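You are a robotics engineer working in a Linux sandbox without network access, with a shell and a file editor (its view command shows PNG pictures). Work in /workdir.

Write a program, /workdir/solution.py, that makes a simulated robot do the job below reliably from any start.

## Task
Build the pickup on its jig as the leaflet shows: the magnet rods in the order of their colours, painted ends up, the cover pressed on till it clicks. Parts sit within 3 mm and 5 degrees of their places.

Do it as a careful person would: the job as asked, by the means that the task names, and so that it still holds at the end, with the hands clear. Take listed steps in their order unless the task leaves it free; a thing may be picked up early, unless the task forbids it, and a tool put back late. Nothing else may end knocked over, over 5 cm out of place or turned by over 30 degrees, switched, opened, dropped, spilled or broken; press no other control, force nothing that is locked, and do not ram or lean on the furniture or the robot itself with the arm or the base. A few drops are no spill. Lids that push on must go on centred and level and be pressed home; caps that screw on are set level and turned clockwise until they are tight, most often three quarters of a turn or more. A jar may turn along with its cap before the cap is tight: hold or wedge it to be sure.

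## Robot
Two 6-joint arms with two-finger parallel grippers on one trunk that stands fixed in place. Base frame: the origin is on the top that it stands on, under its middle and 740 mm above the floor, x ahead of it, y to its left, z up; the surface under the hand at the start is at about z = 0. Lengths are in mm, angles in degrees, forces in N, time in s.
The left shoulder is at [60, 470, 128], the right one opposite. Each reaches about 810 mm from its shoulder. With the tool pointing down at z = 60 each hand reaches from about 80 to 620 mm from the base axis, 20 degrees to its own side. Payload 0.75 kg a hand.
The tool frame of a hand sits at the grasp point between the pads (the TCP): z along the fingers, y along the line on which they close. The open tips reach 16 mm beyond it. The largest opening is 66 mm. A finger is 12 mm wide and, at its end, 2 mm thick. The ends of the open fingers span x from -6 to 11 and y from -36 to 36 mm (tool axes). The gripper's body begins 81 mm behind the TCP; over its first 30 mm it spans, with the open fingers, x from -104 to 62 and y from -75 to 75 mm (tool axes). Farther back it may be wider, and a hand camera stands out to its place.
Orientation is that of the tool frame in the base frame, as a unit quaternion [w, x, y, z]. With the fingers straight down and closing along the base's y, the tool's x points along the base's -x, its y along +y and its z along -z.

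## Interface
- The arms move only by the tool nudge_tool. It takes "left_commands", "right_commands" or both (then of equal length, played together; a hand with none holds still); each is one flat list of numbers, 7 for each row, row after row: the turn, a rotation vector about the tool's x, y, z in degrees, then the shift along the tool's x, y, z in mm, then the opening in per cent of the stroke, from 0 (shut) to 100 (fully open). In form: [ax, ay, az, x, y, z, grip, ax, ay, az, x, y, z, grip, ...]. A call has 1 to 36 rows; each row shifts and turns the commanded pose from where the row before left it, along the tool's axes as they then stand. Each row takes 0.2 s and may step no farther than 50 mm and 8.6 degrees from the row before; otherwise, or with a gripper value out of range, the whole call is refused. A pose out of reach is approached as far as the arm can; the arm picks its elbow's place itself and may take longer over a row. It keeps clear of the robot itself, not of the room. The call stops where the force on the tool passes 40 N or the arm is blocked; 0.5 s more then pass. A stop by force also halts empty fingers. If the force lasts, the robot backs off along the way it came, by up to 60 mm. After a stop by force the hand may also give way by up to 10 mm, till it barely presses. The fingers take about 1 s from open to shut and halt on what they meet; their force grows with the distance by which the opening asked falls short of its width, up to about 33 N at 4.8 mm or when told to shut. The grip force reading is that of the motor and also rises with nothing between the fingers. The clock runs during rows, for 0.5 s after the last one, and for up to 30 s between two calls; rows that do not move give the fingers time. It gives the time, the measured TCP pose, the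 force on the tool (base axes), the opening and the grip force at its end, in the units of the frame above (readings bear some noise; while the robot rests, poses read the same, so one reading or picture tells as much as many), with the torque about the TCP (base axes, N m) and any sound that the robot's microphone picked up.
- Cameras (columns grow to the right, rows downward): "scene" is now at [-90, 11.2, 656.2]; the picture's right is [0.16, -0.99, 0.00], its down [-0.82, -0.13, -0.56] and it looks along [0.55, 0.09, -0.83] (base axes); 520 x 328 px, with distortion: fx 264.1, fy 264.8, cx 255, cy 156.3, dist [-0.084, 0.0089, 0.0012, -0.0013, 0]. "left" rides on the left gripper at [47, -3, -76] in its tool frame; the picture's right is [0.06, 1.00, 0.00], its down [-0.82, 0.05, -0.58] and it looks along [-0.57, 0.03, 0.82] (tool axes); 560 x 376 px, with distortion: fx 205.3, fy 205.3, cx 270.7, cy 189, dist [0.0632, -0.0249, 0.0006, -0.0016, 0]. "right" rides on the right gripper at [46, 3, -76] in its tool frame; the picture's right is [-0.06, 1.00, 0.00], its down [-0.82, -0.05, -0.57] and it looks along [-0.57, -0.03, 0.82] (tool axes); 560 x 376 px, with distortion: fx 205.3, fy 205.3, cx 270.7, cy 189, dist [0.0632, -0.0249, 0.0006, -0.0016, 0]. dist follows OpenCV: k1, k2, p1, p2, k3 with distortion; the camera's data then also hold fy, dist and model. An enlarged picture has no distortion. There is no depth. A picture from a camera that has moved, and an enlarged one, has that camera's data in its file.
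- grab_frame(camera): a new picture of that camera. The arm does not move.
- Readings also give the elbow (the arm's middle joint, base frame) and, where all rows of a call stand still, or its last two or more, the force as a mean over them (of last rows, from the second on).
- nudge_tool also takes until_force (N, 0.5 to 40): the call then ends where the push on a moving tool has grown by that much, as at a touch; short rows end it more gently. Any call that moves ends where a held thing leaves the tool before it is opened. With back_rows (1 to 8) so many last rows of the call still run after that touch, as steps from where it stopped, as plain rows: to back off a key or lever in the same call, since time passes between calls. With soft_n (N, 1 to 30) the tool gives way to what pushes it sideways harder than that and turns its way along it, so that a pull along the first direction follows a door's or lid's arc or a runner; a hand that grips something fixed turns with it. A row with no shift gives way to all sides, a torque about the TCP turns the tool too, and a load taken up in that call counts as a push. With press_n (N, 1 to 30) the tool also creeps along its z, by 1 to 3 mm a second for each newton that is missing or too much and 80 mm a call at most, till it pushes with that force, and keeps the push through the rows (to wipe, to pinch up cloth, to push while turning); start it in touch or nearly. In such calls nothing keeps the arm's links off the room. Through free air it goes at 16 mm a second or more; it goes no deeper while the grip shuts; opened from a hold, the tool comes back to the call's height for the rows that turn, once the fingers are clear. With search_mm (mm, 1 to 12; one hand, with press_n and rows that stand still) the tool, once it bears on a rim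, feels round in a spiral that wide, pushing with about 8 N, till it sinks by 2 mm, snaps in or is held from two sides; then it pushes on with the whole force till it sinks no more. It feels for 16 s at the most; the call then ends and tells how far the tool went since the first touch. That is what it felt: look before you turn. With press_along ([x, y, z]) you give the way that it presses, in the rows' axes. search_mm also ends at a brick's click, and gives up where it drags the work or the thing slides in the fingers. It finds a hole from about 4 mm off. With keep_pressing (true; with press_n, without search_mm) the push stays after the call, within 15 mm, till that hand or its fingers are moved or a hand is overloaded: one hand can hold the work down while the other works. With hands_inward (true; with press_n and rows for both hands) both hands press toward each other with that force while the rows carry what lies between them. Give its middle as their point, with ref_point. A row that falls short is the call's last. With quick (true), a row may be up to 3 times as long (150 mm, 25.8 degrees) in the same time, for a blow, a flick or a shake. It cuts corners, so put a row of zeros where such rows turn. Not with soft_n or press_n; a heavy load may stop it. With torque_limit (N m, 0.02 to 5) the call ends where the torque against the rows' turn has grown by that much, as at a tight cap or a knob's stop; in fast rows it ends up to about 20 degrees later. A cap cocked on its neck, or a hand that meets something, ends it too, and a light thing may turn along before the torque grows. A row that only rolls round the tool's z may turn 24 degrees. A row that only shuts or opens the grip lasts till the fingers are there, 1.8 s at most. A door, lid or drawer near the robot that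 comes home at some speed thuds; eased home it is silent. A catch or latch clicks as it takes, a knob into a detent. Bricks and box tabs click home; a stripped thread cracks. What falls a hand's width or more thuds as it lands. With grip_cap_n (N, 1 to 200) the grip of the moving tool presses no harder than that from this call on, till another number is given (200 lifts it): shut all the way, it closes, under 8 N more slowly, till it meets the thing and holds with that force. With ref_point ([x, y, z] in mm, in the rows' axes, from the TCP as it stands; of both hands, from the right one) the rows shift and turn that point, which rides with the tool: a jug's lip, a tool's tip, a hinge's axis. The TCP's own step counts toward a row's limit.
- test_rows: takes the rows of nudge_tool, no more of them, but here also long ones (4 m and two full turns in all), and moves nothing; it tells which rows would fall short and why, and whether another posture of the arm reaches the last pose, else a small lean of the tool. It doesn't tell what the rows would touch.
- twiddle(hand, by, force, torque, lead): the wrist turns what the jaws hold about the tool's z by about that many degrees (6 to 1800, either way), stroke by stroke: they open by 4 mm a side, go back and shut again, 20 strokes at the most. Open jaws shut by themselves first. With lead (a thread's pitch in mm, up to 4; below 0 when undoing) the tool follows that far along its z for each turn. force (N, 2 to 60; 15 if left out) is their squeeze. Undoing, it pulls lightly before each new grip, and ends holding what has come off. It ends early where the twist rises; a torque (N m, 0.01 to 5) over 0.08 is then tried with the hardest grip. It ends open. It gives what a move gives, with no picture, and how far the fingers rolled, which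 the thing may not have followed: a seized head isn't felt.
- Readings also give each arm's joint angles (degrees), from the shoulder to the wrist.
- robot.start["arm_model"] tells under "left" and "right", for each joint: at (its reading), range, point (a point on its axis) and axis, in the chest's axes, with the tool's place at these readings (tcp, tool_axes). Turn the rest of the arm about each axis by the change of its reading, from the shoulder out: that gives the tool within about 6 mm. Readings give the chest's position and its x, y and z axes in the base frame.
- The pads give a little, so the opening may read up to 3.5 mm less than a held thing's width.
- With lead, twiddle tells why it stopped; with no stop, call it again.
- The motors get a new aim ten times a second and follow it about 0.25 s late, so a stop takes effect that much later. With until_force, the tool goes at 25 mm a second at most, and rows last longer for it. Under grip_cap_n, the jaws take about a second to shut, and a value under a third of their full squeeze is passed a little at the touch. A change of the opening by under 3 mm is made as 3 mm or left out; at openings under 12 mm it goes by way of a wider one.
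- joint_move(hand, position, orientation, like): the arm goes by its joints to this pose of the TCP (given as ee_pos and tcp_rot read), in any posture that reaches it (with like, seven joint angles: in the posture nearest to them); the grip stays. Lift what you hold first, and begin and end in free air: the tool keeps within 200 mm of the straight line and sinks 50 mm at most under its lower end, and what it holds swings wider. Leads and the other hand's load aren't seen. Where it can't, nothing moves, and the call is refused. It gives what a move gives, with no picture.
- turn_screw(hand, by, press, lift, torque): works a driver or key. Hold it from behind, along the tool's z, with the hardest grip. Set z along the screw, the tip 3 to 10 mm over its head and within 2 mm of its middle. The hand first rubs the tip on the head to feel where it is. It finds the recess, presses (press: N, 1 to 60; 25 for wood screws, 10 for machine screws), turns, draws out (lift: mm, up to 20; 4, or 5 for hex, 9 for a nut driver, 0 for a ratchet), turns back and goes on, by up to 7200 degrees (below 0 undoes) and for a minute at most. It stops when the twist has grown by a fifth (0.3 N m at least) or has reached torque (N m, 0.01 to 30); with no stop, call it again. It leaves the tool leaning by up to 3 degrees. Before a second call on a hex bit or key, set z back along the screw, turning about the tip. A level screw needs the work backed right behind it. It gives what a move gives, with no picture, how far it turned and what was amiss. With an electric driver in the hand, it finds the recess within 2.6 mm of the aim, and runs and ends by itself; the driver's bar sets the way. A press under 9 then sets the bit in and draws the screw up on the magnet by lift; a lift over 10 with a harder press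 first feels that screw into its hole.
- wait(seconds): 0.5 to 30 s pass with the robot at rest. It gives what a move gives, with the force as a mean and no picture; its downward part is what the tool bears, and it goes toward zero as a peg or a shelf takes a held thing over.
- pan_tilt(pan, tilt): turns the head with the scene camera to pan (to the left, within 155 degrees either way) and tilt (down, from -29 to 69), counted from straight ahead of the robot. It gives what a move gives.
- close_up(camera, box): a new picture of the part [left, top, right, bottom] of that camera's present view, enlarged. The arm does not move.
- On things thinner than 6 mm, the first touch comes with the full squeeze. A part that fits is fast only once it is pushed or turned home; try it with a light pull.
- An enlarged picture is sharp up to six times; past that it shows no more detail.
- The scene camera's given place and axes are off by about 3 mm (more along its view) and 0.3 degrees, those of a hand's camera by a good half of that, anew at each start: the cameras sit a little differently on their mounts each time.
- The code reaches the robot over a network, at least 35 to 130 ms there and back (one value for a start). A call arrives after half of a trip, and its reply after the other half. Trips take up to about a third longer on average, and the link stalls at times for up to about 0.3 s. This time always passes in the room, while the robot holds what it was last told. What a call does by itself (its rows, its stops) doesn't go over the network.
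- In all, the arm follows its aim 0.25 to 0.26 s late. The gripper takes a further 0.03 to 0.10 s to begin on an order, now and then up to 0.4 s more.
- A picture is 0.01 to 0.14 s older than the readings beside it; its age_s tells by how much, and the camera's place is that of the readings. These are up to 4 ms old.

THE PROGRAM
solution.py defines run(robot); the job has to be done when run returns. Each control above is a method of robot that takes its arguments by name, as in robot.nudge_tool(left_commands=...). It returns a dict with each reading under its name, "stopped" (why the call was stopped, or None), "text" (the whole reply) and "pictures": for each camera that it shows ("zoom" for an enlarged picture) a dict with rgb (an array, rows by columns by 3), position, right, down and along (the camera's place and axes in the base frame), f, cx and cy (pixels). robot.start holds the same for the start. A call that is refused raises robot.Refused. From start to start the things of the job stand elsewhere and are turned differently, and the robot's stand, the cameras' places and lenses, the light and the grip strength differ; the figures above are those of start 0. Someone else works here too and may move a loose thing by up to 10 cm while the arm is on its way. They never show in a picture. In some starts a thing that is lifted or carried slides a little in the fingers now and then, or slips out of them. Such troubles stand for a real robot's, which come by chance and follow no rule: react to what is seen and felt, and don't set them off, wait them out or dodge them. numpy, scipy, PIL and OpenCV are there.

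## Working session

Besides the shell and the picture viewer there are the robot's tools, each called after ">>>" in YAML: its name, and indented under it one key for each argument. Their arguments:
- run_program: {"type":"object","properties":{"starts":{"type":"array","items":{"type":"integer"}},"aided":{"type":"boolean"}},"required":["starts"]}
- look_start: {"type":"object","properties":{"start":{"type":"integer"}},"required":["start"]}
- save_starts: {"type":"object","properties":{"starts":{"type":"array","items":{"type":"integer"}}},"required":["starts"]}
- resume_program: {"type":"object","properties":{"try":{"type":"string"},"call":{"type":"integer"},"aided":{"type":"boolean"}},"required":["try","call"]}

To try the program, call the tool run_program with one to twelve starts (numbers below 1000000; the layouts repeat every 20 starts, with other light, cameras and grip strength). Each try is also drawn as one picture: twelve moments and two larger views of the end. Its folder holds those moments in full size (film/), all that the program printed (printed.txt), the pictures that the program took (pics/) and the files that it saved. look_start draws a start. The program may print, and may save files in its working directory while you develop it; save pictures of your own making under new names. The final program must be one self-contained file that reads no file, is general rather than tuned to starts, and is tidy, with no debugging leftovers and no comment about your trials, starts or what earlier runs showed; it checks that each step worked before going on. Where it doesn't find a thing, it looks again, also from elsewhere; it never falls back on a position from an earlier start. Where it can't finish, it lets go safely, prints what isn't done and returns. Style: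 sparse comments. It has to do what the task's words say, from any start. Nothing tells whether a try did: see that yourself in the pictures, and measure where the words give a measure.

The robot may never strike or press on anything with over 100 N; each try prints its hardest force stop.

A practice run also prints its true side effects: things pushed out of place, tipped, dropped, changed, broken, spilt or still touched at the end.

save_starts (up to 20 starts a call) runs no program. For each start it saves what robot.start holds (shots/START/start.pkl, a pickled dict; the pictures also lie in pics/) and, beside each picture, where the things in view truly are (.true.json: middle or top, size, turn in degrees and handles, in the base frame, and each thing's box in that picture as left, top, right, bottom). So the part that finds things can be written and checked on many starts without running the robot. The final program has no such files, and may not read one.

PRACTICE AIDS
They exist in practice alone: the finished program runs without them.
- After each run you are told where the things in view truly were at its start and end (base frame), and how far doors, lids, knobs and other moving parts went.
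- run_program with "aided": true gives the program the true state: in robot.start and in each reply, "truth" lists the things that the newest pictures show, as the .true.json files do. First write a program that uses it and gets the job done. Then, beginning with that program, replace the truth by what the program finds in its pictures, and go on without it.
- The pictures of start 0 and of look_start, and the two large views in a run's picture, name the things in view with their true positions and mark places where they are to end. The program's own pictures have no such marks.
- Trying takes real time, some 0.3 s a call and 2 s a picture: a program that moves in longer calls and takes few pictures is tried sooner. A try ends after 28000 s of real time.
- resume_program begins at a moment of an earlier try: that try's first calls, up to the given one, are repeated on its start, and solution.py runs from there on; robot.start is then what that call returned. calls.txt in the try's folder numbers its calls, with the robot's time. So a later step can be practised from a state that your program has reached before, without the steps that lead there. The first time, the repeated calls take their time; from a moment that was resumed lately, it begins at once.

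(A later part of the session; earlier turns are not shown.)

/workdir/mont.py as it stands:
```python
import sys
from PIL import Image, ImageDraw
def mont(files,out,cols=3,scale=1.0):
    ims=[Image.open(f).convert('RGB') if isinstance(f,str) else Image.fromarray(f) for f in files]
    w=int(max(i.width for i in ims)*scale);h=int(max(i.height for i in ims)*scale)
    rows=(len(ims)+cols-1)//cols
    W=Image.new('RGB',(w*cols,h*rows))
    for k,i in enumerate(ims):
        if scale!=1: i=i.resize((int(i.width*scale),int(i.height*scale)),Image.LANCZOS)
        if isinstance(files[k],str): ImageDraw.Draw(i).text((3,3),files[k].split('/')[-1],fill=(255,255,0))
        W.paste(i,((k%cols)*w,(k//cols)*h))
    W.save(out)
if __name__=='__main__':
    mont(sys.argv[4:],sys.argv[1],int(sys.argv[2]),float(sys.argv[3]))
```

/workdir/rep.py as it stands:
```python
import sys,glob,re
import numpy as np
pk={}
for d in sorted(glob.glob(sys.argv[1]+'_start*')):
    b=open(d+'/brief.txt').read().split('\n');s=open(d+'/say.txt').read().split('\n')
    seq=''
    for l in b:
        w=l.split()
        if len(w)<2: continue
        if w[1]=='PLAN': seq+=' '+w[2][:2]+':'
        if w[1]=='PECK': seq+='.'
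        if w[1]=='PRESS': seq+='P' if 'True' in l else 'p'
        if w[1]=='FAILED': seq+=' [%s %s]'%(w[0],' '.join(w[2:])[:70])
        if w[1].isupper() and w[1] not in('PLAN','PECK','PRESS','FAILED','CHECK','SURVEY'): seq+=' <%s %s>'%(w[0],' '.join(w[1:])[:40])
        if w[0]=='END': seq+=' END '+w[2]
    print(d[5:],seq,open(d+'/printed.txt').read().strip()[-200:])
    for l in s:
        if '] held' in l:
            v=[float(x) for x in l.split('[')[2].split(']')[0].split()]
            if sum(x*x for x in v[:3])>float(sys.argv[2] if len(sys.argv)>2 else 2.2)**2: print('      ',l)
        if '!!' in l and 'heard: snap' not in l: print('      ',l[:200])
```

```bash
cd /workdir && cat src/f_job.py src/dev.py
```

```text
# ---------------------------------------------------------------- the job

class Job:
    def __init__(self, robot):
        self.robot = robot
        self.arms = [Arm(robot, hand) for hand in ('left', 'right')]
        self.arm = None                           # the arm at work
        self.survey, self.jig, self.loose = None, None, []
        self.seated = []                          # things on the jig, posed in its axes
        self.held = None                          # the thing in the hand, posed in the tool's axes
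        self.failures = []

    # ---- planning

    def look_round(self, tilt, half_width):
        """Finds the jig and all that is still loose with the head's camera."""
        self.park()
        self.survey = survey = Survey(self.robot, self.seated, tilt, half_width)
        if self.jig is None or norm(untwist(inv(self.jig) @ survey.jig)) > 5:
            self.jig = survey.jig
            for arm in self.arms:
                arm.jig = None
        self.loose = [t for rod in RODS.values() for t in survey.rods(rod)]
        for part in (PLATE, BOBBIN, COVER):
            self.loose += [] if self.on_jig(part) else survey.parts(part)
        trace('SURVEY', *[f'{t.part.name[:3]}{t.pose[:3, 3].round().astype(int).tolist()}{lean(t.pose):.0f}' for t in self.loose])

    def on_jig(self, part):
        return next((t for t in self.seated if t.part is part), None)

    def plan(self, thing, seat):
        """The cheapest way to take a thing and bring it to its seat: cost, arm, grasp, seat."""
        part, rod = thing.part, isinstance(thing.part, Rod)
        others = np.vstack([t.top() for t in self.loose + [Thing(JIG, self.jig @ shift(z=-12))] if t is not thing])
        leaflet = self.survey.leaflet[0] - 10
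        ways = []
        for arm, tilt in itertools.product(self.arms, (12, 4, 20, -4, -12)):
            places = [(arm.strain(self.jig @ S @ grasp(part.hold, tilt)), k, S) for k, S in enumerate((seat, seat @ turn(z=180)))]
            for yaw, roll in itertools.product(range(0, 360, 15 if rod else 180), (0, -6, 6)):
                cost, _, S = places[yaw // 180] if part is BOBBIN else min(places)
                cost += abs(tilt - 10) / 6 + abs(roll) / 2 + (arm is not self.arm) + 2 * self.failures.count(((part,), arm))
                if cost >= min([way[0] for way in ways], default=np.inf):
                    continue
                tool = thing.pose @ turn(z=yaw) @ grasp(part.hold, tilt, roll)
                cost += arm.strain(tool) + min(arm.strain(shift(z=30) @ tool), 6) + norm(tool[:2, 3] - arm.base) / 100
                cost += (max(7 - finger_room(tool, part.width + 14, others), 0) / 2) ** 2
                cost += (max(15 - body_room(tool, leaflet), 0) / 6) ** 2
                cost += max(-arm.side * tool[1, 3] - 130, 0) / 5
                if rod:
                    cost += (1 - unit(arm.base - tool[:2, 3]) @ unit(tool[:2, 0])) / 2
                ways.append((cost, arm, turn(z=yaw), tilt, roll, S))
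        return min(ways, key=lambda way: way[0], default=(np.inf,))

    def park(self):
        if self.arm is not None:
            self.arm.rise()
            self.arm.move(self.arm.rest, 35)
        self.arm = None

    def engage(self, arm):
        if arm is not self.arm:
            self.park()
            self.arm = arm
        if arm.adrift:
            arm.anchor(arm.rest)
        if arm.jig is None:
            self.calibrate(arm)

    # ---- seeing with a hand's camera

    def blocks(self, jig):
        return [(jig @ t.pose, t.part.low, t.part.high) for t in self.seated]

    def jig_edges(self):
        """The jig's edges and those of the uppermost part on it."""
        parts = [t for t in self.seated if not isinstance(t.part, Rod)][-1:]
        return join(JIG.edges, *[moved(t.part.edges, t.pose) for t in parts])

    def calibrate(self, arm):
        """Finds the camera's place from the fingers' edges, and the joints' errors from views of the jig."""
        sense = turn(z=90 + 90 * arm.side)
        sights, jig = [], self.jig

        def errors(x):
            J = shift(*x[6:8]) @ self.jig @ turn(z=x[8])
            misses = [untwist(inv(J) @ arm.chain.fk(q + x[:6]) @ arm.mount @ C) / [.5, .5, .6, .5, .5, .2] for q, C in sights]
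            return np.concatenate(misses + [x[:6] / 2.5, x[6:] / [3, 3, .7]])

        arm.opening = 100.
        for k, (tilt, height, yaw) in enumerate(((8, 72, 0), (16, 62, 20), (4, 62, -20), (12, 66, 0), (10, 80, 10), (6, 66, -10))):
            arm.move(arm.hover(self.jig @ sense @ turn(z=yaw) @ grasp(0, tilt, x=20 + tilt), height))
            if k == 0:
                self.find_mount(arm)
            view = arm.look(at(jig, JIG.corners), 8 if sights else 20)
            M = jig if sights else locate(view, JIG.edges, jig, (20, 20, 14, 6, 6, 8), 35, guesses=200)[0]
            view.blocks = self.blocks(M)
            M, quality = locate(view, JIG.edges, M, (8, 8, 6, 3, 3, 2.5), 10, guesses=60)
            trace('jig', view, JIG, jig, M, quality)
            if quality > .55:
                sights.append((arm.q, inv(view.cam) @ M))
                result = least_squares(errors, np.zeros(9), loss='soft_l1', f_scale=2)
                x = result.x
                trace('offset', x, np.abs(result.fun).max())
                arm.offset, jig = x[:6], shift(*x[6:8]) @ self.jig @ turn(z=x[8])
            if len(sights) == 3:
                arm.jig = jig
                return
        raise Failed(f'the {arm.hand} hand\'s camera can\'t make out the jig')

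    def find_mount(self, arm):
        view = arm.look(at(arm.pose(), np.vstack([finger_corners(arm.gap, side)[2:4] for side in (1, -1)])), 14)
        view.hidden[:] = 0
        model = finger_model(arm.gap)
        M, quality = fit(view, model, slide(view, model, [view.tool], 30)[0], (3, 3, 3, .1, .1, .1), prior=view.tool)
        trace('fingers', untwist(inv(view.tool) @ M), quality)
        if quality > .6:
            arm.mount = inv(M) @ view.cam

    def see(self, part, M, radius, sigma):
        """Where a loose thing is, within a radius of where it should be."""
        view = self.arm.look(at(M, part.corners), 4 + radius)
        if isinstance(part, Rod):
            start = find_cap(view, part, M, radius)
            if start is None:
                trace('nocap', view, part, M, M, 0)
                raise Failed(f'the {part.name} is not where it was')
            found, quality = locate(view, part.edges, start, sigma, 1.5, step=2)
        else:
            found, quality = locate(view, part.edges, M, sigma, radius, part.own, guesses=60)
        trace('see', view, part, M, found, quality)
        if quality < .5:
            raise Failed(f'the {part.name} is not where it was')
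        return found

    def see_held(self, view=None):
        """Brings the pose of the thing in the hand up to date."""
        arm, part, close = self.arm, self.held.part, view is None
        if abs(arm.gap + 1.3 - part.width) > 2.5:
            raise Failed(f'the {part.name} is not in the hand')
        view = view or arm.look(at(arm.pose() @ self.held.pose, part.corners), 8)
        M = view.tool @ self.held.pose
        if isinstance(part, Rod):
            start, painted = find_held_cap(view, part, M)
            if not close:
                return self.see_held() if norm((start - M)[:3, 3]) > .7 else None
            view.hidden[:] = 0
            found, quality = fit(view, part.edges, start, (1, .4, 1, .2, .2, .01), reaches=(5, 4, 3, 2, 2))
            found, quality = find_foot(view, part, found), min(quality, painted)
        else:
            found, quality = locate(view, part.edges, M, (3, 1, 3, 2, 3, 1), 5, part.own)
        trace('held', view, part, M, found, quality)
        if quality < .3:
            raise Failed(f'the {part.name} has turned in the hand')
        self.held.pose = inv(view.tool) @ found

    def see_jig(self, seat, wide=False):
        """Brings the poses of the jig and the held thing up to date; gives the thing's pose in its seat's axes."""
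        arm, part = self.arm, self.held.part
        near = np.sign(arm.pose()[:3, 0] @ arm.jig[:3, 0])
        if isinstance(part, Rod):
            points = at(arm.jig, seat[:3, 3] + [[28 * near, 0, 0], [-6 * near, 0, 15]])
            view = arm.look(np.vstack([points, at(arm.pose() @ self.held.pose, part.corners)]), 14 if wide else 3)
        else:
            view = arm.look(at(arm.jig, [[x * near, y, -12] for x in (64, -15) for y in (-42, 42)]), 2)
        self.see_held(view)
        held = [(view.tool @ self.held.pose, part.low - .3, part.high + .3)]
        if isinstance(part, Rod):
            edges, own, pose = BOBBIN.edges, BOBBIN.own, self.on_jig(BOBBIN).pose
            view.blocks = held + self.blocks(arm.jig)[2:]
        else:
            edges, own, pose = self.jig_edges(), (), np.eye(4)
            view.blocks = held + self.blocks(arm.jig)
        if wide:
            found, quality = locate(view, edges, arm.jig @ pose, (4, 4, 3, .7, .7, 1.5), 5, own)
        else:
            found, quality = fit(view, edges, arm.jig @ pose, (2, 2, 1.5, .4, .4, 1), own)
        trace('base', view, Part('base', edges, JIG.low, JIG.high, own), arm.jig @ pose, found, quality)
        if quality > .3:
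            arm.jig = found @ inv(pose)
        return inv(arm.jig @ seat) @ view.tool @ self.held.pose

    def check(self, part, seat, within=2.8):
        """Makes sure, with the hand clear, that a thing sits in its seat."""
        arm = self.arm
        view = arm.look(at(arm.jig, JIG.corners), 5)
        view.blocks = self.blocks(arm.jig) + [(arm.jig @ seat, part.low, part.high)]
        jig, quality = locate(view, JIG.edges, arm.jig, (4, 4, 3, 1, 1, 1.5), 6)
        trace('check', view, JIG, arm.jig, jig, quality)
        arm.jig = jig if quality > .5 else arm.jig
        M = arm.jig @ seat
        if isinstance(part, Rod):
            view = arm.look(at(M, part.corners), 10)
            found, quality = locate(view, part.edges, M, (1, 1, 1.5, .2, .2, .01), 2, guesses=4, step=2)
        else:
            view.blocks = []
            found, quality = locate(view, part.edges, M, (3, 3, 3, 3, 3, 2), 3, part.own)
        trace('check', view, part, M, found, quality)
        miss = norm(at(found, part.corners) - at(M, part.corners)).max()
        trace('CHECK', part.name, miss, quality)
        if quality < .45 or miss > within:
            raise Failed(f'the {part.name} does not sit in its place')

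    # ---- handling

    def pick(self, thing, arm, yaw, tilt, roll):
        self.engage(arm)
        part, M, G = thing.part, thing.pose, grasp(thing.part.hold, tilt, roll)
        M, G = (M, yaw @ G) if part is BOBBIN else (M @ yaw, G)
        sigma = np.array([6, 6, 4, .5, .5, .01] if isinstance(part, Rod) else [6, 6, 4, 1.5, 1.5, 5])
        arm.opening = 100.
        arm.move(arm.hover(M @ G, max(CARRY - at(M @ G, TIP)[2], 50)))
        arm.move(arm.hover(M @ G, 48))
        M = self.see(part, M, 22, sigma * [2, 2, 2.5, 2, 2, 1.5])
        arm.opening = (part.width + 16) / STROKE * 100
        arm.move(arm.hover(M @ G, 28 if part is PLATE else 18), 10)
        M = self.see(part, M, 5, sigma)
        arm.move(M @ G, 4)
        for _ in range(3):
            arm.trim(M @ G, TIP, 0, 1., 2.)
            M = self.see(part, M, 2, sigma / 2)
            miss = untwist(inv(M @ G) @ arm.pose())
            trace('grasp miss', miss)
            if norm(miss[:2]) < 2 and abs(miss[2]) < 1.8:
                break
        if np.abs(miss[:3]).max() > 3.5:
            raise Failed(f'the fingers don\'t get round the {part.name}')
        arm.grip(0)
        pose = inv(arm.pose()) @ M
        squared = rot(np.degrees(np.cross(pose[:3, 1], [0, np.sign(pose[1, 1]), 0])))
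        self.held = Thing(part, frame(squared @ pose[:3, :3], pose[:3, 3] * [1, 0, 1]))
        self.loose.remove(thing)
        trace('gap', arm.gap)
        arm.rise()
        self.see_held()

    def goal(self, seat, height):
        return self.arm.jig @ seat @ shift(z=height) @ inv(self.held.pose)

    def stand_off(self, seat, height, **how):
        self.arm.move(self.arm.above(self.goal(seat, height), self.held.pose[:3, 3], 4.5), 5, **how)

    def peck(self, seat, height, beyond, enough):
        """Aims the held thing and lowers it from the height at which it begins to go in; True if it went in."""
        arm, part = self.arm, self.held.part
        self.see_jig(seat)
        arm.trim(self.goal(seat, height), self.held.pose[:3, 3], 3.5, .6, 5 if isinstance(part, Rod) else .6)
        for more in (0, 3):
            arm.lower(self.goal(seat, height), self.held.pose[:3, 3], beyond + more)
            error = shift(z=-height) @ self.see_jig(seat)
            trace('PECK', part.name, untwist(error))
            depth = -at(error, [[x * part.high[0], 0, 0] for x in (-.9, .9)])[:, 2].max()
            if depth > enough and norm(error[:2, 3]) < 2.5:
                return True
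            if depth < 1.3:
                return False
        return isinstance(part, Rod) and depth > 1.8

    def insert(self, seat, height, beyond, enough, clear=0.):
        arm = self.arm
        for attempt in range(3):
            goal = self.goal(seat, height + clear)
            if attempt:
                arm.rise()
                arm.move(arm.hover(shift(*25 * arm.jig[:3, 1]) @ goal, 30))
                self.see_held()
            arm.move(arm.hover(goal, max(CARRY - at(goal, TIP)[2], 24)))
            arm.move(arm.hover(goal, 20), 12)
            self.see_jig(seat, wide=True)
            if clear:
                self.stand_off(seat, height + clear)
            for k in range(5):
                self.stand_off(seat, height, free=k == 0)
                if self.peck(seat, height, beyond, enough):
                    return
        raise Failed(f'the {self.held.part.name} does not go into its place')

    def press_home(self, seat):
        """Presses on the cover's top, with the fingertips on both sides of the rods, till it clicks."""
        arm = self.arm
        for x in (0, -16, 16, 0):
            if arm.snapped:
                return
            self.check(COVER, seat, 7)
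            arm.opening = 12 / STROKE * 100
            goal = arm.jig @ seat @ grasp(COVER.high[2], 0, x=x)
            arm.move(arm.hover(goal, 20), 12)
            arm.move(arm.above(goal, TIP, 8), 5)
            arm.trim(goal, TIP, 8, 1., 3.)
            arm.lower(goal, TIP, 2)
            arm.press(30, 10)
            trace('PRESS', x, arm.snapped, untwist(inv(goal) @ arm.pose()))
            arm.rise(100)
        if not arm.snapped:
            raise Failed('the cover does not click')

    def release(self):
        self.arm.relax()
        self.arm.grip(self.held.part.width + 14)
        self.held = None

    def fit_part(self, part, seat):
        things = [t for t in self.loose if t.part is part]
        if not things:
            raise Failed(f'no {part.name} is to be seen')
        way, thing = min(((self.plan(t, seat), t) for t in things), key=lambda pair: pair[0][0])
        if way[0] == np.inf:
            raise Failed(f'the {part.name} is out of reach')
        cost, arm, yaw, tilt, roll, way_round = way
        trace('PLAN', part.name, thing.pose[:3, 3], cost, arm.hand, heading(yaw), tilt, roll, heading(way_round))
        self.pick(thing, arm, yaw, tilt, roll)
        seat = seat if part is BOBBIN else way_round
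        if isinstance(part, Rod):
            self.insert(seat, 15, 6.5, 3)
        elif part is COVER:
            arm.snapped = False
            self.insert(seat, 13, 14, 3, clear=6)
            arm.press(8, 3)
            arm.press(30, 8)
            trace('PRESS', arm.snapped)
        else:
            self.insert(seat, PIN_TOP - part.seat, PIN_TOP - part.seat + 1, 2.8)
        self.release()
        arm.rise(100)
        if part is COVER:
            self.press_home(seat)
        self.check(part, seat)
        self.seated.append(Thing(part, seat))

    def recover(self, attempt):
        if self.held is not None:
            self.release()
        self.look_round(*((56, 350), (50, 420))[attempt > 1])

    def persist(self, step, *arguments):
        """Tries a step again, after a new look round, till it works."""
        for attempt in range(4):
            try:
                if attempt or self.survey is None:
                    self.recover(attempt)
                return step(*arguments)
            except (Failed, self.robot.Refused) as failure:
                trace('FAILED', str(failure))
                trouble = failure
                self.failures.append((arguments[:1], self.arm))
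        raise Failed(str(trouble))

    def build(self):
        for arm in self.arms:
            arm.anchor(arm.rest)
        rods = [(RODS[colour], x) for colour, x in zip(self.persist(lambda: self.survey.order()), HOLES)]
        for part, x in [(PLATE, 0), (BOBBIN, 0), *sorted(rods, key=lambda rod: rod[0].length), (COVER, 0)]:
            self.persist(self.fit_part, part, shift(x, 0, part.seat))


def run(robot):
    job = Job(robot)
    try:
        job.build()
    except Failed as trouble:
        print('Not done:', trouble)
    job.park()

# ---------------------------------------------------------------- dev only
import pickle, traceback, os
np.set_printoptions(precision=2, suppress=True, linewidth=200)
LOG = []
class Spy:
    def __init__(s, robot):
        s.r, s.start, s.Refused, s.n, s.t = robot, robot.start, robot.Refused, 0, 0.
        s.last = robot.start
    def __getattr__(s, name):
        f = getattr(s.r, name)
        def g(**k):
            s.n += 1
            r = f(**k)
            s.t = r.get('time_s', s.t); s.last = r
            LOG.append(dict(kind='call', n=s.n, name=name, args=k, reply={a: b for a, b in r.items() if a != 'pictures'}))
            extra = [l for l in r.get('text', '').split('\n') if l and not l.startswith(('left_', 'right_', 'chest', 'head', 'time_s', 'left joints', 'right joints'))]
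            if (extra and name not in ('close_up', 'grab_frame')) or r.get('stopped'): say('   !!', name, r.get('stopped'), ' | '.join(extra)[:400])
            return r
        return g
SPY = OUT = None
def say(*a):
    print('[%d %.0fs]' % (SPY.n, SPY.t), *[round(float(x), 2) if isinstance(x, (float, np.floating)) else x for x in a], file=OUT, flush=True)
def note(tag, **k):
    LOG.append(dict(kind=tag, n=SPY.n, **k))
def snap(tag, v, *items):
    im = v.rgb.copy()
    for model, M, own in items:
        P, uv, n, seen = v.layout(model, M, own); d, f = v.edges(uv, n, model['pol'], 2)
        for p, s, ok in zip(uv, seen, f & (np.abs(d) < 1)):
            if s: cv2.circle(im, tuple(int(round(x * 16)) for x in p), 14, (0, 255, 0) if ok else (255, 0, 255), -1, cv2.LINE_AA, 4)
    cv2.imwrite('o%04d_%s.jpg' % (SPY.n, tag), im[..., ::-1], [cv2.IMWRITE_JPEG_QUALITY, 88])
    note('view', name=tag, cam=v.cam, tool=getattr(v, 'tool', None), poses=[i[1] for i in items], blocks=v.blocks)
def trace(tag, *a):
    if a and isinstance(a[0], View):
        v, part, M, F, q = a
        say(tag, part.name, untwist(inv(M) @ F), q)
        snap(tag + '_' + part.name.split()[0], v, (part.edges, F, part.own))
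        LOG[-1].update(prior=M, part=part.name, hidden=np.packbits(v.hidden))
    else:
        say(tag, *a)
        if tag.isupper(): print(SPY.n, tag, *[round(float(x), 1) if isinstance(x, (float, np.floating)) else np.round(x, 1) if isinstance(x, np.ndarray) else x for x in a], file=BRIEF, flush=True)
def truth(name):
    return [t for t in SPY.last.get('truth') or [] if name in t['name']]
_run = run
def run(robot):
    global SPY, OUT, BRIEF
    BRIEF = open('brief.txt', 'w')
    OUT = open('say.txt', 'w')
    SPY = Spy(robot)
    try:
        _run(SPY)
        print('END', SPY.n, SPY.t, file=BRIEF, flush=True)
    except Exception:
        say(traceback.format_exc()); print(traceback.format_exc()[-300:])
    finally:
        pickle.dump(LOG, open('log.pkl', 'wb'))
```

```bash
cd /workdir && python3 rep.py runs/017 && ls runs/017 | head -30 && cat dv.py
```

```text
017_start105  pl:... bo:. re:.. re:. ye:. ye:. bl:. bl:. co:.P END 434.8 
017_start106  pl:... bo:. re:. re:. ye:.. ye:. bl:. bl:. co:.P END 402.6 
017_start108  pl:. bo: [62 the bobbin is not where it was] bo:. re:. re:.. ye:. ye:. bl:. bl:. co:..P END 437.2 
017_start109  pl:. bo:. re:. re:.. ye:. ye:. bl:.. bl:. co:.P END 405.6 
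017_start110  pl:.. bo:............ re: [174 the red rod has turned in the hand] re:. re:. ye:.. ye:. bl:. bl:. co:......p [432 the cover does not sit in its place] co:.P END 641.0 
017_start111  pl:. bo:. re:. re:. ye:. ye:. bl:. bl:. co:.P END 382.9 
017_start112  pl:. bo:. re:. re:. ye:. ye:. bl:. bl:. co:.P END 408.6 
       [47 47s] held plate [ 1.14  0.08  2.07 -0.01 -1.12  0.14] 0.77
017_start113  pl:. bo:. re:. re:.. ye:. ye:. bl:. bl:. co:.P END 396.4 
017_start114  pl:.. bo:. re:. re:. ye:. ye:. bl:. bl:.. co:.P END 429.5 
017_start115  pl:. bo:....... re:. re:.. ye:. ye:.. bl:. bl:.. co:..P END 499.6 
017_start116  pl:. bo:. re:. re:. ye:. ye:. bl:. bl:. co:.P END 402.1 
       [50 46s] held plate [ 0.82  0.01  2.68 -0.13 -1.39  0.13] 0.67
017_start119  pl:. bo:. re:. re:. ye:. ye:. bl:. bl:. co:.P END 392.6 
import pickle,json,glob,sys
import numpy as np, cv2
np.set_printoptions(precision=2,suppress=True,linewidth=200)
def load(*names):
    g={}
    exec(''.join(open(f'src/{n}').read() for n in names),g);return g
def pic(path):
    p=json.load(open(path.replace('.png','.json')));p['rgb']=cv2.imread(path)[...,::-1].copy();return p
def qR(q):
    from scipy.spatial.transform import Rotation as Rot
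    return Rot.from_quat([q[1],q[2],q[3],q[0]]).as_matrix()
def overlay(v,model,M,own=(),k=1,im=None):
    P,uv,n,seen=v.layout(model,M,own);d,f=v.edges(uv,n,model['pol'],2)
    if im is None: im=cv2.resize(v.rgb,None,fx=k,fy=k,interpolation=cv2.INTER_CUBIC)
    for p,s,ok in zip(uv,seen,f&(np.abs(d)<1)):
        if s: cv2.circle(im,tuple(int(round(x*16)) for x in ((p+.5)*k-.5)),16,(0,255,0) if ok else (255,0,255),-1,cv2.LINE_AA,4)
    return im
from mont import mont
def run_data(d):
    """log entries and a map from my call number to picture file"""
    L=pickle.load(open(d+'/log.pkl','rb'))
    files=sorted((f for f in glob.glob(d+'/pics/*.png') if '/000_' not in f),key=lambda f:int(f.split('/')[-1].split('_')[0]))
    ns=[e['n'] for e in L if e['kind']=='call' and e['name'] in('close_up','grab_frame')]
    return L,dict(zip(ns,files))
def views(d,S):
    """(log entry, hand, View) for each traced view of a run"""
    L,P=run_data(d);cam={e['n']:e['args']['camera'] for e in L if e['kind']=='call' and e['name'] in('close_up','grab_frame')}
    for e in L:
        if e['kind']=='view' and e['n'] in P:
            v=S.View(pic(P[e['n']]));v.cam=e['cam'];v.tool=e['tool'];v.blocks=e['blocks']
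            if 'hidden' in e: v.hidden=np.unpackbits(e['hidden'])[:v.hidden.size].reshape(v.hidden.shape)
            yield e,cam[e['n']],vls: cannot access 'runs/017': No such file or directory
```

```bash
cd /workdir && ls runs | tail -15; cat runs/017_start110/brief.txt | cut -c1-220
```

```text
016_start103
016_start104
016_start107
017_start105
017_start106
017_start108
017_start109
017_start110
017_start111
017_start112
017_start113
017_start114
017_start115
017_start116
017_start119
16 SURVEY red[140, -25, 9]0 red[384, 17, 0]0 yel[118, -195, 9]0 yel[161, -72, 9]0 blu[249, -80, 9]0 blu[189, -176, 9]0 pla[180, 209, 18]0 bob[317, 135, 9]0 cov[348, 255, 9]0
17 PLAN plate [179.9 208.7  18. ] 4.2 left 180.0 12 0 180.0
49 PECK plate [-0.5  1.3  1.5  0.8  0.2 -0.2]
54 PECK plate [ 0.3  0.  -7.7 -0.1 -0.   0.2]
59 CHECK plate 0.2 0.8
59 PLAN bobbin [316.9 134.5   9. ] 5.9 left 0.0 12 0 0.0
83 PECK bobbin [ 0.6  0.4 -2.7  0.1 -0.9  0.2]
85 PECK bobbin [ 2.1  0.9 -1.6  0.7 -1.6  0. ]
89 PECK bobbin [ 1.7 -0.2 -1.  -0.1 -0.2  0.1]
94 PECK bobbin [ 2.1  0.1 -0.8  0.1  0.   0.1]
100 PECK bobbin [-1.  -0.2 -0.3  0.   0.7 -0.1]
108 PECK bobbin [ 1.5  1.  -0.8 -0.  -0.   0.1]
121 PECK bobbin [ 1.2  0.4 -0.4  0.1  0.6 -0.1]
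125 PECK bobbin [ 1.   0.2 -0.8  0.1  0.1  0.1]
132 PECK bobbin [ 0.6  0.6 -0.4 -0.3  0.6 -0.1]
136 PECK bobbin [ 1.   0.8 -0.3 -0.   0.4 -0.2]
140 PECK bobbin [ 0.8  0.2 -0.2 -0.2  1.  -0.1]
155 PECK bobbin [-0.3 -0.1 -6.5 -0.1 -0.1 -0.2]
160 CHECK bobbin 0.9 0.7
160 PLAN red rod [140.3 -24.6   9. ] 5.4 left 105.0 12 0 180.0
174 FAILED the red rod has turned in the hand
189 SURVEY red[141, -25, 9]0 red[384, 17, 0]0 yel[118, -195, 9]0 yel[161, -72, 9]0 blu[249, -81, 9]0 blu[189, -176, 9]0 cov[348, 255, 9]0
189 PLAN red rod [140.6 -24.7   9. ] 5.9 right -105.0 12 0 0.0
214 PECK red rod [ 0.   0.3 -4.4 -0.  -0.7 -0. ]
220 CHECK red rod 0.4 0.6
220 PLAN red rod [384.   16.7   0. ] 6.2 right -120.0 12 0 0.0
256 PECK red rod [-0.2 -0.2 -4.2 -0.5 -0.7 -0.1]
262 CHECK red rod 0.7 0.8
262 PLAN yellow rod [ 118.1 -194.7    9. ] 3.1 right -105.0 12 0 0.0
286 PECK yellow rod [-1.7  1.1  0.4  0.1  0.  -0. ]
291 PECK yellow rod [ 0.5 -0.1 -5.2 -0.  -1.   0. ]
297 CHECK yellow rod 0.9 0.8
297 PLAN yellow rod [161.3 -72.4   9. ] 4.4 right -105.0 12 0 0.0
320 PECK yellow rod [ 0.2 -0.2 -5.3 -0.4 -0.7  0.1]
326 CHECK yellow rod 0.9 0.9
326 PLAN blue rod [ 189.3 -176.3    9. ] 3.5 right -120.0 12 0 0.0
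345 PECK blue rod [ 0.1 -0.2 -5.2 -0.4 -0.5 -0.1]
351 CHECK blue rod 0.9 0.8
351 PLAN blue rod [249.1 -80.6   9. ] 4.7 right -120.0 12 0 0.0
370 PECK blue rod [ 0.  -0.3 -5.8 -0.  -0.8 -0.2]
376 CHECK blue rod 0.9 0.9
376 PLAN cover [348.5 255.    9. ] 4.9 left 180.0 12 0 180.0
398 PECK cover [-4.5  0.2 -6.1  0.3  7.6  0.7]
400 PECK cover [-5.4  0.  -6.3  0.5 10.4  0.7]
408 PECK cover [-2.5 -0.5 -4.2 -0.6  4.2  0.2]
410 PECK cover [-3.4 -0.7 -3.7 -0.7  6.1  0.3]
417 PECK cover [-1.4 -0.4 -3.3 -0.   4.2  0.2]
424 PECK cover [ 0.2  0.  -4.6  0.5 -0.2 -0. ]
426 PRESS False
432 CHECK cover 13.2 0.9
432 FAILED the cover does not sit in its place
445 SURVEY cov[222, 45, 52]0
445 PLAN cover [222.3  45.2  52. ] 6.7 right 0.0 12 0 0.0
471 PECK cover [  0.7   0.2 -10.1   0.1  -0.8   0. ]
473 PRESS True
479 CHECK cover 1.7 0.7
END 480 641.0
```

```bash
cd /workdir && sed -n '/PLAN bobbin/,/PLAN red/p' runs/017_start110/say.txt | cut -c1-200 | head -130
```

```text
[59 64s] PLAN bobbin [316.95 134.52   9.  ] 5.9 left 0.0 12 0 0.0
[62 69s] see bobbin [-1.46 -0.41 -0.89 -0.32  0.03  0.33] 0.76
[64 71s] see bobbin [-0.29  0.34  0.34 -0.19  0.11 -0.21] 0.81
[65 74s] trim [-0.05 -0.61] 1.49 -0.03
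[66 75s] trim [-0.73  0.87] 1.2 -0.02
[67 76s] trim [-0.37  0.27] 1.43 -0.05
[68 78s] trim [-0.14  0.26] 1.55 0.0
[70 79s] see bobbin [-0.48  0.41  0.17  0.24 -0.03  0.05] 0.77
[70 79s] grasp miss [-0.44  0.4  -1.48 -0.19 -0.21 -0.09]
[71 81s] gap 13.3
[74 86s] held bobbin [-0.   -0.87  0.1  -0.35 -0.32 -0.27] 0.71
[77 94s] held bobbin [-0.04  0.04  0.78  0.26  1.09 -0.11] 0.7
[77 94s] base base [-2.29  0.01  1.78 -0.05 -0.13 -0.09] 0.47
[79 96s] held bobbin [-0.11 -0.    0.03  0.03  1.24  0.03] 0.73
[79 96s] base base [-0.19 -0.35 -0.22 -0.01 -0.2  -0.02] 0.55
[79 96s] trim [1.86 0.7 ] 5.95 0.46
[80 98s] trim [0.4  0.61] 2.25 -0.27
[81 99s] trim [ 0.17 -0.23] 4.27 -0.28
[83 102s] held bobbin [-0.57 -0.29 -1.42 -0.38 -2.7  -0.09] 0.63
[83 102s] base base [-0.21 -0.28  0.11 -0.01 -0.16 -0.07] 0.68
[83 102s] PECK bobbin [ 0.65  0.42 -2.67  0.12 -0.94  0.18]
[85 105s] held bobbin [ 0.78  0.3   1.23  0.56 -0.57 -0.1 ] 0.66
[85 105s] base base [-0.07  0.14 -0.09 -0.03 -0.06  0.06] 0.83
[85 105s] PECK bobbin [ 2.05  0.87 -1.62  0.71 -1.61  0.02]
[87 106s] held bobbin [ 0.04  0.02  0.11  0.17  0.   -0.01] 0.66
[87 106s] base base [ 0.28  0.11  0.04  0.03  0.02 -0.1 ] 0.79
[87 106s] trim [0.37 0.32] 4.05 -0.06
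[89 110s] held bobbin [-0.06 -0.02 -0.27 -0.24 -0.09 -0.04] 0.73
[89 110s] base base [-0.26 -0.24  0.27  0.01 -0.08  0.04] 0.81
[89 110s] PECK bobbin [ 1.65 -0.21 -1.05 -0.09 -0.24  0.12]
[91 111s] held bobbin [0.09 0.02 0.24 0.07 0.15 0.02] 0.7
[91 111s] base base [ 0.13  0.12 -0.35  0.03  0.    0.06] 0.88
[91 111s] trim [ 0.26 -0.72] 4.06 -0.05
[92 112s] trim [ 0.15 -0.42] 4.33 0.04
[94 115s] held bobbin [-0.04 -0.   -0.02  0.12  0.04  0.04] 0.71
[94 115s] base base [-0.24  0.11  0.21  0.01 -0.08 -0.02] 0.78
[94 115s] PECK bobbin [ 2.13  0.09 -0.78  0.06  0.02  0.15]
[96 117s] held bobbin [-0.02 -0.01  0.1   0.27 -0.06 -0.02] 0.71
[96 117s] base base [-0.48 -0.01 -0.08  0.01  0.06  0.02] 0.8
[96 117s] trim [0.35 1.74] 5.14 0.1
[97 119s] trim [-0.31  1.61] 4.52 0.15
[98 120s] trim [-0.1   0.32] 4.35 0.15
[100 123s] held bobbin [ 0.11  0.03 -0.09 -0.14  0.11 -0.03] 0.67
[100 123s] base base [ 0.08  0.07  0.06 -0.01  0.01 -0.07] 0.78
[100 123s] PECK bobbin [-0.98 -0.19 -0.29  0.01  0.65 -0.09]
[102 124s] held bobbin [-0.15 -0.05 -0.08 -0.02  0.08  0.03] 0.76
[102 124s] base base [-0.31 -0.09 -0.14 -0.01  0.    0.05] 0.81
[102 124s] trim [0.01 1.13] 4.34 0.06
[103 125s] trim [-0.08  1.12] 4.44 0.05
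[104 126s] trim [ 0.69 -1.24] 4.51 0.07
[105 127s] trim [ 0.48 -0.37] 4.71 0.07
[108 131s] held bobbin [ 0.04 -0.02 -0.5  -0.15 -0.14  0.12] 0.74
[108 131s] base base [-0.22 -0.04  0.15  0.02 -0.06  0.01] 0.83
[108 131s] PECK bobbin [ 1.52  1.01 -0.84 -0.   -0.01  0.07]
[112 136s] held bobbin [ 0.15  0.08  0.13  0.28 -0.56 -0.01] 0.65
[115 140s] held bobbin [-0.19 -0.02  0.52 -0.26  1.38 -0.08] 0.77
[115 140s] base base [-1.2   0.01  1.92 -0.08 -0.06  0.07] 0.5
[117 142s] held bobbin [ 0.1   0.02  0.09  0.07  0.03 -0.02] 0.72
[117 142s] base base [-0.36  0.05 -2.38  0.02  0.08 -0.15] 0.65
[117 142s] trim [0.75 0.82] 7.61 0.36
[118 144s] trim [1.37 0.37] 4.21 0.29
[119 144s] trim [0.27 0.16] 4.18 0.07
[121 147s] held bobbin [-0.12 -0.03 -0.33 -0.14  0.26  0.09] 0.68
[121 147s] base base [0.24 0.07 0.42 0.02 0.06 0.03] 0.89
[121 147s] PECK bobbin [ 1.16  0.44 -0.39  0.05  0.61 -0.07]
[123 149s] held bobbin [-0.08  0.    0.42  0.24  1.49 -0.01] 0.64
[123 149s] base base [-0.28  0.06 -0.29  0.01 -0.07  0.02] 0.83
[123 149s] trim [-0.05  0.38] 4.31 -0.16
[125 152s] held bobbin [ 0.07 -0.04 -0.85 -0.11 -1.55 -0.01] 0.75
[125 152s] base base [-0.03 -0.    0.18  0.01 -0.03 -0.07] 0.88
[125 152s] PECK bobbin [ 1.04  0.21 -0.79  0.1   0.07  0.14]
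[127 154s] held bobbin [-0.03  0.05  0.56  0.02  0.68 -0.03] 0.76
[127 154s] base base [-0.01 -0.07 -0.23  0.04 -0.01  0.1 ] 0.83
[127 154s] trim [0.  1.3] 3.76 0.08
[128 155s] trim [-0.09  1.27] 3.95 0.07
[129 156s] trim [ 0.59 -1.13] 4.05 0.11
[130 156s] trim [-0.58  0.14] 4.62 0.15
[132 160s] held bobbin [ 0.06 -0.05 -0.26 -0.21 -0.42  0.05] 0.66
[132 160s] base base [ 0.05 -0.36  0.26 -0.04  0.05 -0.09] 0.79
[132 160s] PECK bobbin [ 0.6   0.59 -0.44 -0.26  0.61 -0.07]
[134 161s] held bobbin [-0.06  0.03  0.18  0.19  0.22 -0.08] 0.74
[134 161s] base base [-0.19  0.37 -0.26  0.04  0.02  0.04] 0.91
[134 161s] trim [-0.52  0.05] 4.64 0.19
[136 164s] held bobbin [ 0.06  0.02  0.02 -0.08  0.1  -0.05] 0.7
[136 164s] base base [-0.06 -0.11  0.16 -0.03  0.01 -0.1 ] 0.95
[136 164s] PECK bobbin [ 1.02  0.83 -0.3  -0.01  0.41 -0.24]
[138 166s] held bobbin [-0.11 -0.03 -0.1   0.08  0.24  0.09] 0.65
[138 166s] base base [ 0.04  0.36 -0.19  0.03 -0.08  0.18] 0.88
[138 166s] trim [-0.21 -0.24] 3.86 0.09
[140 169s] held bobbin [-0.01 -0.01  0.15 -0.13  0.55  0.03] 0.68
[140 169s] base base [ 0.55 -0.14  0.16 -0.01  0.03 -0.15] 0.87
[140 169s] PECK bobbin [ 0.82  0.24 -0.21 -0.17  1.01 -0.14]
[144 175s] held bobbin [-0.06  0.06  0.14  0.56  0.98 -0.  ] 0.6
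[147 178s] held bobbin [ 0.06 -0.05 -0.1  -0.34 -1.3  -0.03] 0.75
[147 178s] base base [-2.38 -0.33  2.54 -0.29 -0.15  0.07] 0.5
[149 180s] held bobbin [-0.01  0.01 -0.09 -0.1  -0.01  0.05] 0.72
[149 180s] base base [-0.27  0.46 -2.74  0.04  0.1   0.08] 0.84
[149 180s] trim [0.32 1.69] 6.54 0.13
[150 182s] trim [ 0.83 -0.53] 3.62 0.21
[151 183s] trim [ 0.83 -0.53] 3.62 0.21
[152 184s] trim [-0.59 -0.4 ] 3.57 0.14
[155 187s] held bobbin [ 0.08 -0.01 -0.56  0.17 -0.62 -0.05] 0.7
[155 187s] base base [ 0.15 -0.17  0.15  0.04 -0.03 -0.1 ] 0.85
[155 187s] PECK bobbin [-0.27 -0.08 -6.54 -0.06 -0.08 -0.18]
[160 194s] check jig [-0.13  0.43 -0.36  0.91 -0.36  0.16] 0.87
[160 194s] check bobbin [-0.34  0.11 -0.42 -0.31  0.45  0.06] 0.68
[160 194s] CHECK bobbin 0.91 0.68
[160 194s] PLAN red rod [140.35 -24.63   9.  ] 5.35 left 105.0 12 0 180.0
```

```bash
cd /workdir && sed -n '/PLAN red rod \[140.35/,/FAILED/p' runs/017_start110/say.txt | cut -c1-200; sed -n '/PLAN cover \[348/,/FAILED/p' runs/017_start110/say.txt | cut -c1-200; ls runs/017_start110/ | grep -E 'o0(17[0-9]|39[0-9]|4[0-3][0-9])'
```

```text
[160 194s] PLAN red rod [140.35 -24.63   9.  ] 5.35 left 105.0 12 0 180.0
[163 207s] see red rod [-1.6  -0.28  2.62  0.09 -0.15  0.  ] 0.89
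[165 209s] see red rod [ 0.32  0.66  0.36  0.04 -0.07 -0.  ] 0.8
[166 211s] trim [-0.5   1.74] -2.09 0.11
[167 213s] trim [ 0.77 -1.03] -1.7 0.21
[168 214s] trim [-0.63  1.84] -0.42 0.1
[169 215s] trim [ 0.09 -0.94] -0.04 0.1
[170 215s] see red rod [-0.59 -0.13  0.27 -0.01 -0.02  0.  ] 0.84
[170 215s] grasp miss [ 1.49  0.02  0.18 -0.02  0.4   0.1 ]
[171 217s] gap 3.6
[174 221s] foot 4.0 6.63 1.92
[174 221s] held red rod [-0.93  0.    0.06 -0.    4.   -0.  ] 0.27
[174 221s] FAILED the red rod has turned in the hand
[376 501s] PLAN cover [348.49 254.99   9.  ] 4.94 left 180.0 12 0 180.0
[380 510s] see cover [-2.5  -2.45 -2.34  0.06  0.24  0.11] 0.91
[382 512s] see cover [ 0.18  0.43  0.58  0.06  0.15 -0.11] 0.85
[383 514s] trim [-1.39  2.03] 0.27 -0.22
[384 515s] trim [-0.37  1.41] 0.58 -0.21
[385 516s] trim [ 0.44 -0.36] 0.73 -0.23
[386 516s] see cover [ 0.14  0.15  0.3  -0.01 -0.17 -0.02] 0.87
[386 516s] grasp miss [ 0.08  0.27 -0.36 -0.29 -0.03 -0.23]
[387 518s] gap 17.9
[390 522s] held cover [ 0.08 -0.87  0.73 -0.57 -0.93 -0.84] 0.59
[393 529s] held cover [-0.29  0.03 -0.35  0.14  1.38  0.12] 0.84
[393 529s] base base [ 0.81 -0.26 -1.04 -0.21  0.36 -0.1 ] 0.63
[396 533s] held cover [-0.02  0.   -0.1   0.02 -0.05  0.06] 0.91
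[396 533s] base base [-0.05 -0.13  0.12 -0.06  0.15 -0.  ] 0.58
[396 533s] trim [ 0.22 -0.51] 4.06 -0.29
[398 537s] held cover [-0.01 -0.01 -0.01  0.25  7.66  0.66] 0.76
[398 537s] base base [-0.33 -0.24  0.12 -0.    0.08 -0.15] 0.62
[398 537s] PECK cover [-4.55  0.19 -6.13  0.34  7.65  0.73]
[400 540s] held cover [-0.91  0.05 -0.15  0.18  2.69 -0.02] 0.87
[400 540s] base base [ 0.19 -0.1   0.1  -0.03  0.01  0.04] 0.57
[400 540s] PECK cover [-5.38  0.03 -6.26  0.48 10.35  0.67]
[402 542s] held cover [-0.07  0.06  0.17  0.21  0.31 -0.07] 0.96
[402 542s] base base [-0.34  1.11 -0.53  0.01 -0.15  0.28] 0.49
[402 542s] trim [ 2.17 -0.29] 6.23 0.35
[403 543s] trim [1.77 0.85] 4.64 0.84
[404 545s] trim [0.38 1.2 ] 4.53 0.07
[405 546s] trim [-0.83  0.47] 4.51 0.1
[408 550s] held cover [ 0.16 -0.1  -1.95 -0.31  4.47  0.09] 0.57
[408 550s] base base [-0.24 -0.11 -0.12  0.01  0.06 -0.16] 0.47
[408 550s] PECK cover [-2.46 -0.48 -4.22 -0.59  4.18  0.24]
[410 554s] held cover [-0.45 -0.02  0.35 -0.06  1.92  0.03] 0.84
[410 554s] base base [-0.21  0.06 -0.12  0.02  0.08 -0.01] 0.48
[410 554s] PECK cover [-3.45 -0.67 -3.7  -0.72  6.1   0.27]
[412 556s] held cover [-0.3   0.04  1.01  0.1   1.62 -0.1 ] 0.81
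[412 556s] base base [ 0.79  0.24 -0.09  0.03  0.05  0.03] 0.46
[412 556s] trim [ 1.37 -1.69] 6.14 0.16
[413 557s] trim [ 1.02 -1.34] 5.08 0.14
[414 559s] trim [-0.2   0.76] 2.5 0.18
[415 559s] trim [ 0.12 -0.51] 2.69 0.18
[417 563s] held cover [-0.32 -0.09 -0.09  0.01  2.65  0.13] 0.8
[417 563s] base base [-0.15 -0.16  0.09  0.02  0.11 -0.2 ] 0.41
[417 563s] PECK cover [-1.43 -0.38 -3.34 -0.01  4.2   0.18]
[419 565s] held cover [ 0.08  0.17  0.5   0.36  0.28 -0.08] 0.87
[419 565s] base base [-0.28  0.49 -0.11  0.04  0.02  0.18] 0.4
[419 565s] trim [ 0.93 -0.57] 4.66 0.21
[420 566s] trim [ 0.91 -0.46] 4.78 0.3
[421 567s] trim [0.84 0.58] 4.17 0.24
[422 568s] trim [-0.32 -0.07] 4.25 0.24
[424 572s] held cover [ 0.96 -0.01 -0.62  0.34 -0.08  0.28] 0.6
[424 572s] base base [ 0.07 -0.03  0.25  0.04  0.02 -0.02] 0.34
[424 572s] PECK cover [ 0.24  0.01 -4.58  0.48 -0.18 -0.02]
[426 576s] PRESS False
[432 584s] check jig [ 5.52  1.14  2.4   0.36 -0.38  0.05] 0.5
[432 584s] check cover [-2.51 -0.54  8.43  2.35  6.84 -0.45] 0.87
[432 584s] CHECK cover 13.23 0.87
[432 584s] FAILED the cover does not sit in its place
o0170_see_red.jpg
o0174_held_red.jpg
o0390_held_cover.jpg
o0393_base_base.jpg
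o0393_held_cover.jpg
o0396_base_base.jpg
o0396_held_cover.jpg
o0398_base_base.jpg
o0398_held_cover.jpg
o0400_base_base.jpg
o0400_held_cover.jpg
o0402_base_base.jpg
o0402_held_cover.jpg
o0408_base_base.jpg
o0408_held_cover.jpg
o0410_base_base.jpg
o0410_held_cover.jpg
o0412_base_base.jpg
o0412_held_cover.jpg
o0417_base_base.jpg
o0417_held_cover.jpg
o0419_base_base.jpg
o0419_held_cover.jpg
o0424_base_base.jpg
o0424_held_cover.jpg
o0432_check_cover.jpg
o0432_check_jig.jpg
```

```bash
cd /workdir/runs/017_start110 && python3 ../../mont.py /tmp/m.jpg 3 0.9 o0174_held_red.jpg o0396_base_base.jpg o0398_held_cover.jpg o0400_base_base.jpg o0408_held_cover.jpg o0417_held_cover.jpg o0424_base_base.jpg o0432_check_jig.jpg o0432_check_cover.jpg
```

```text
(no output)
```

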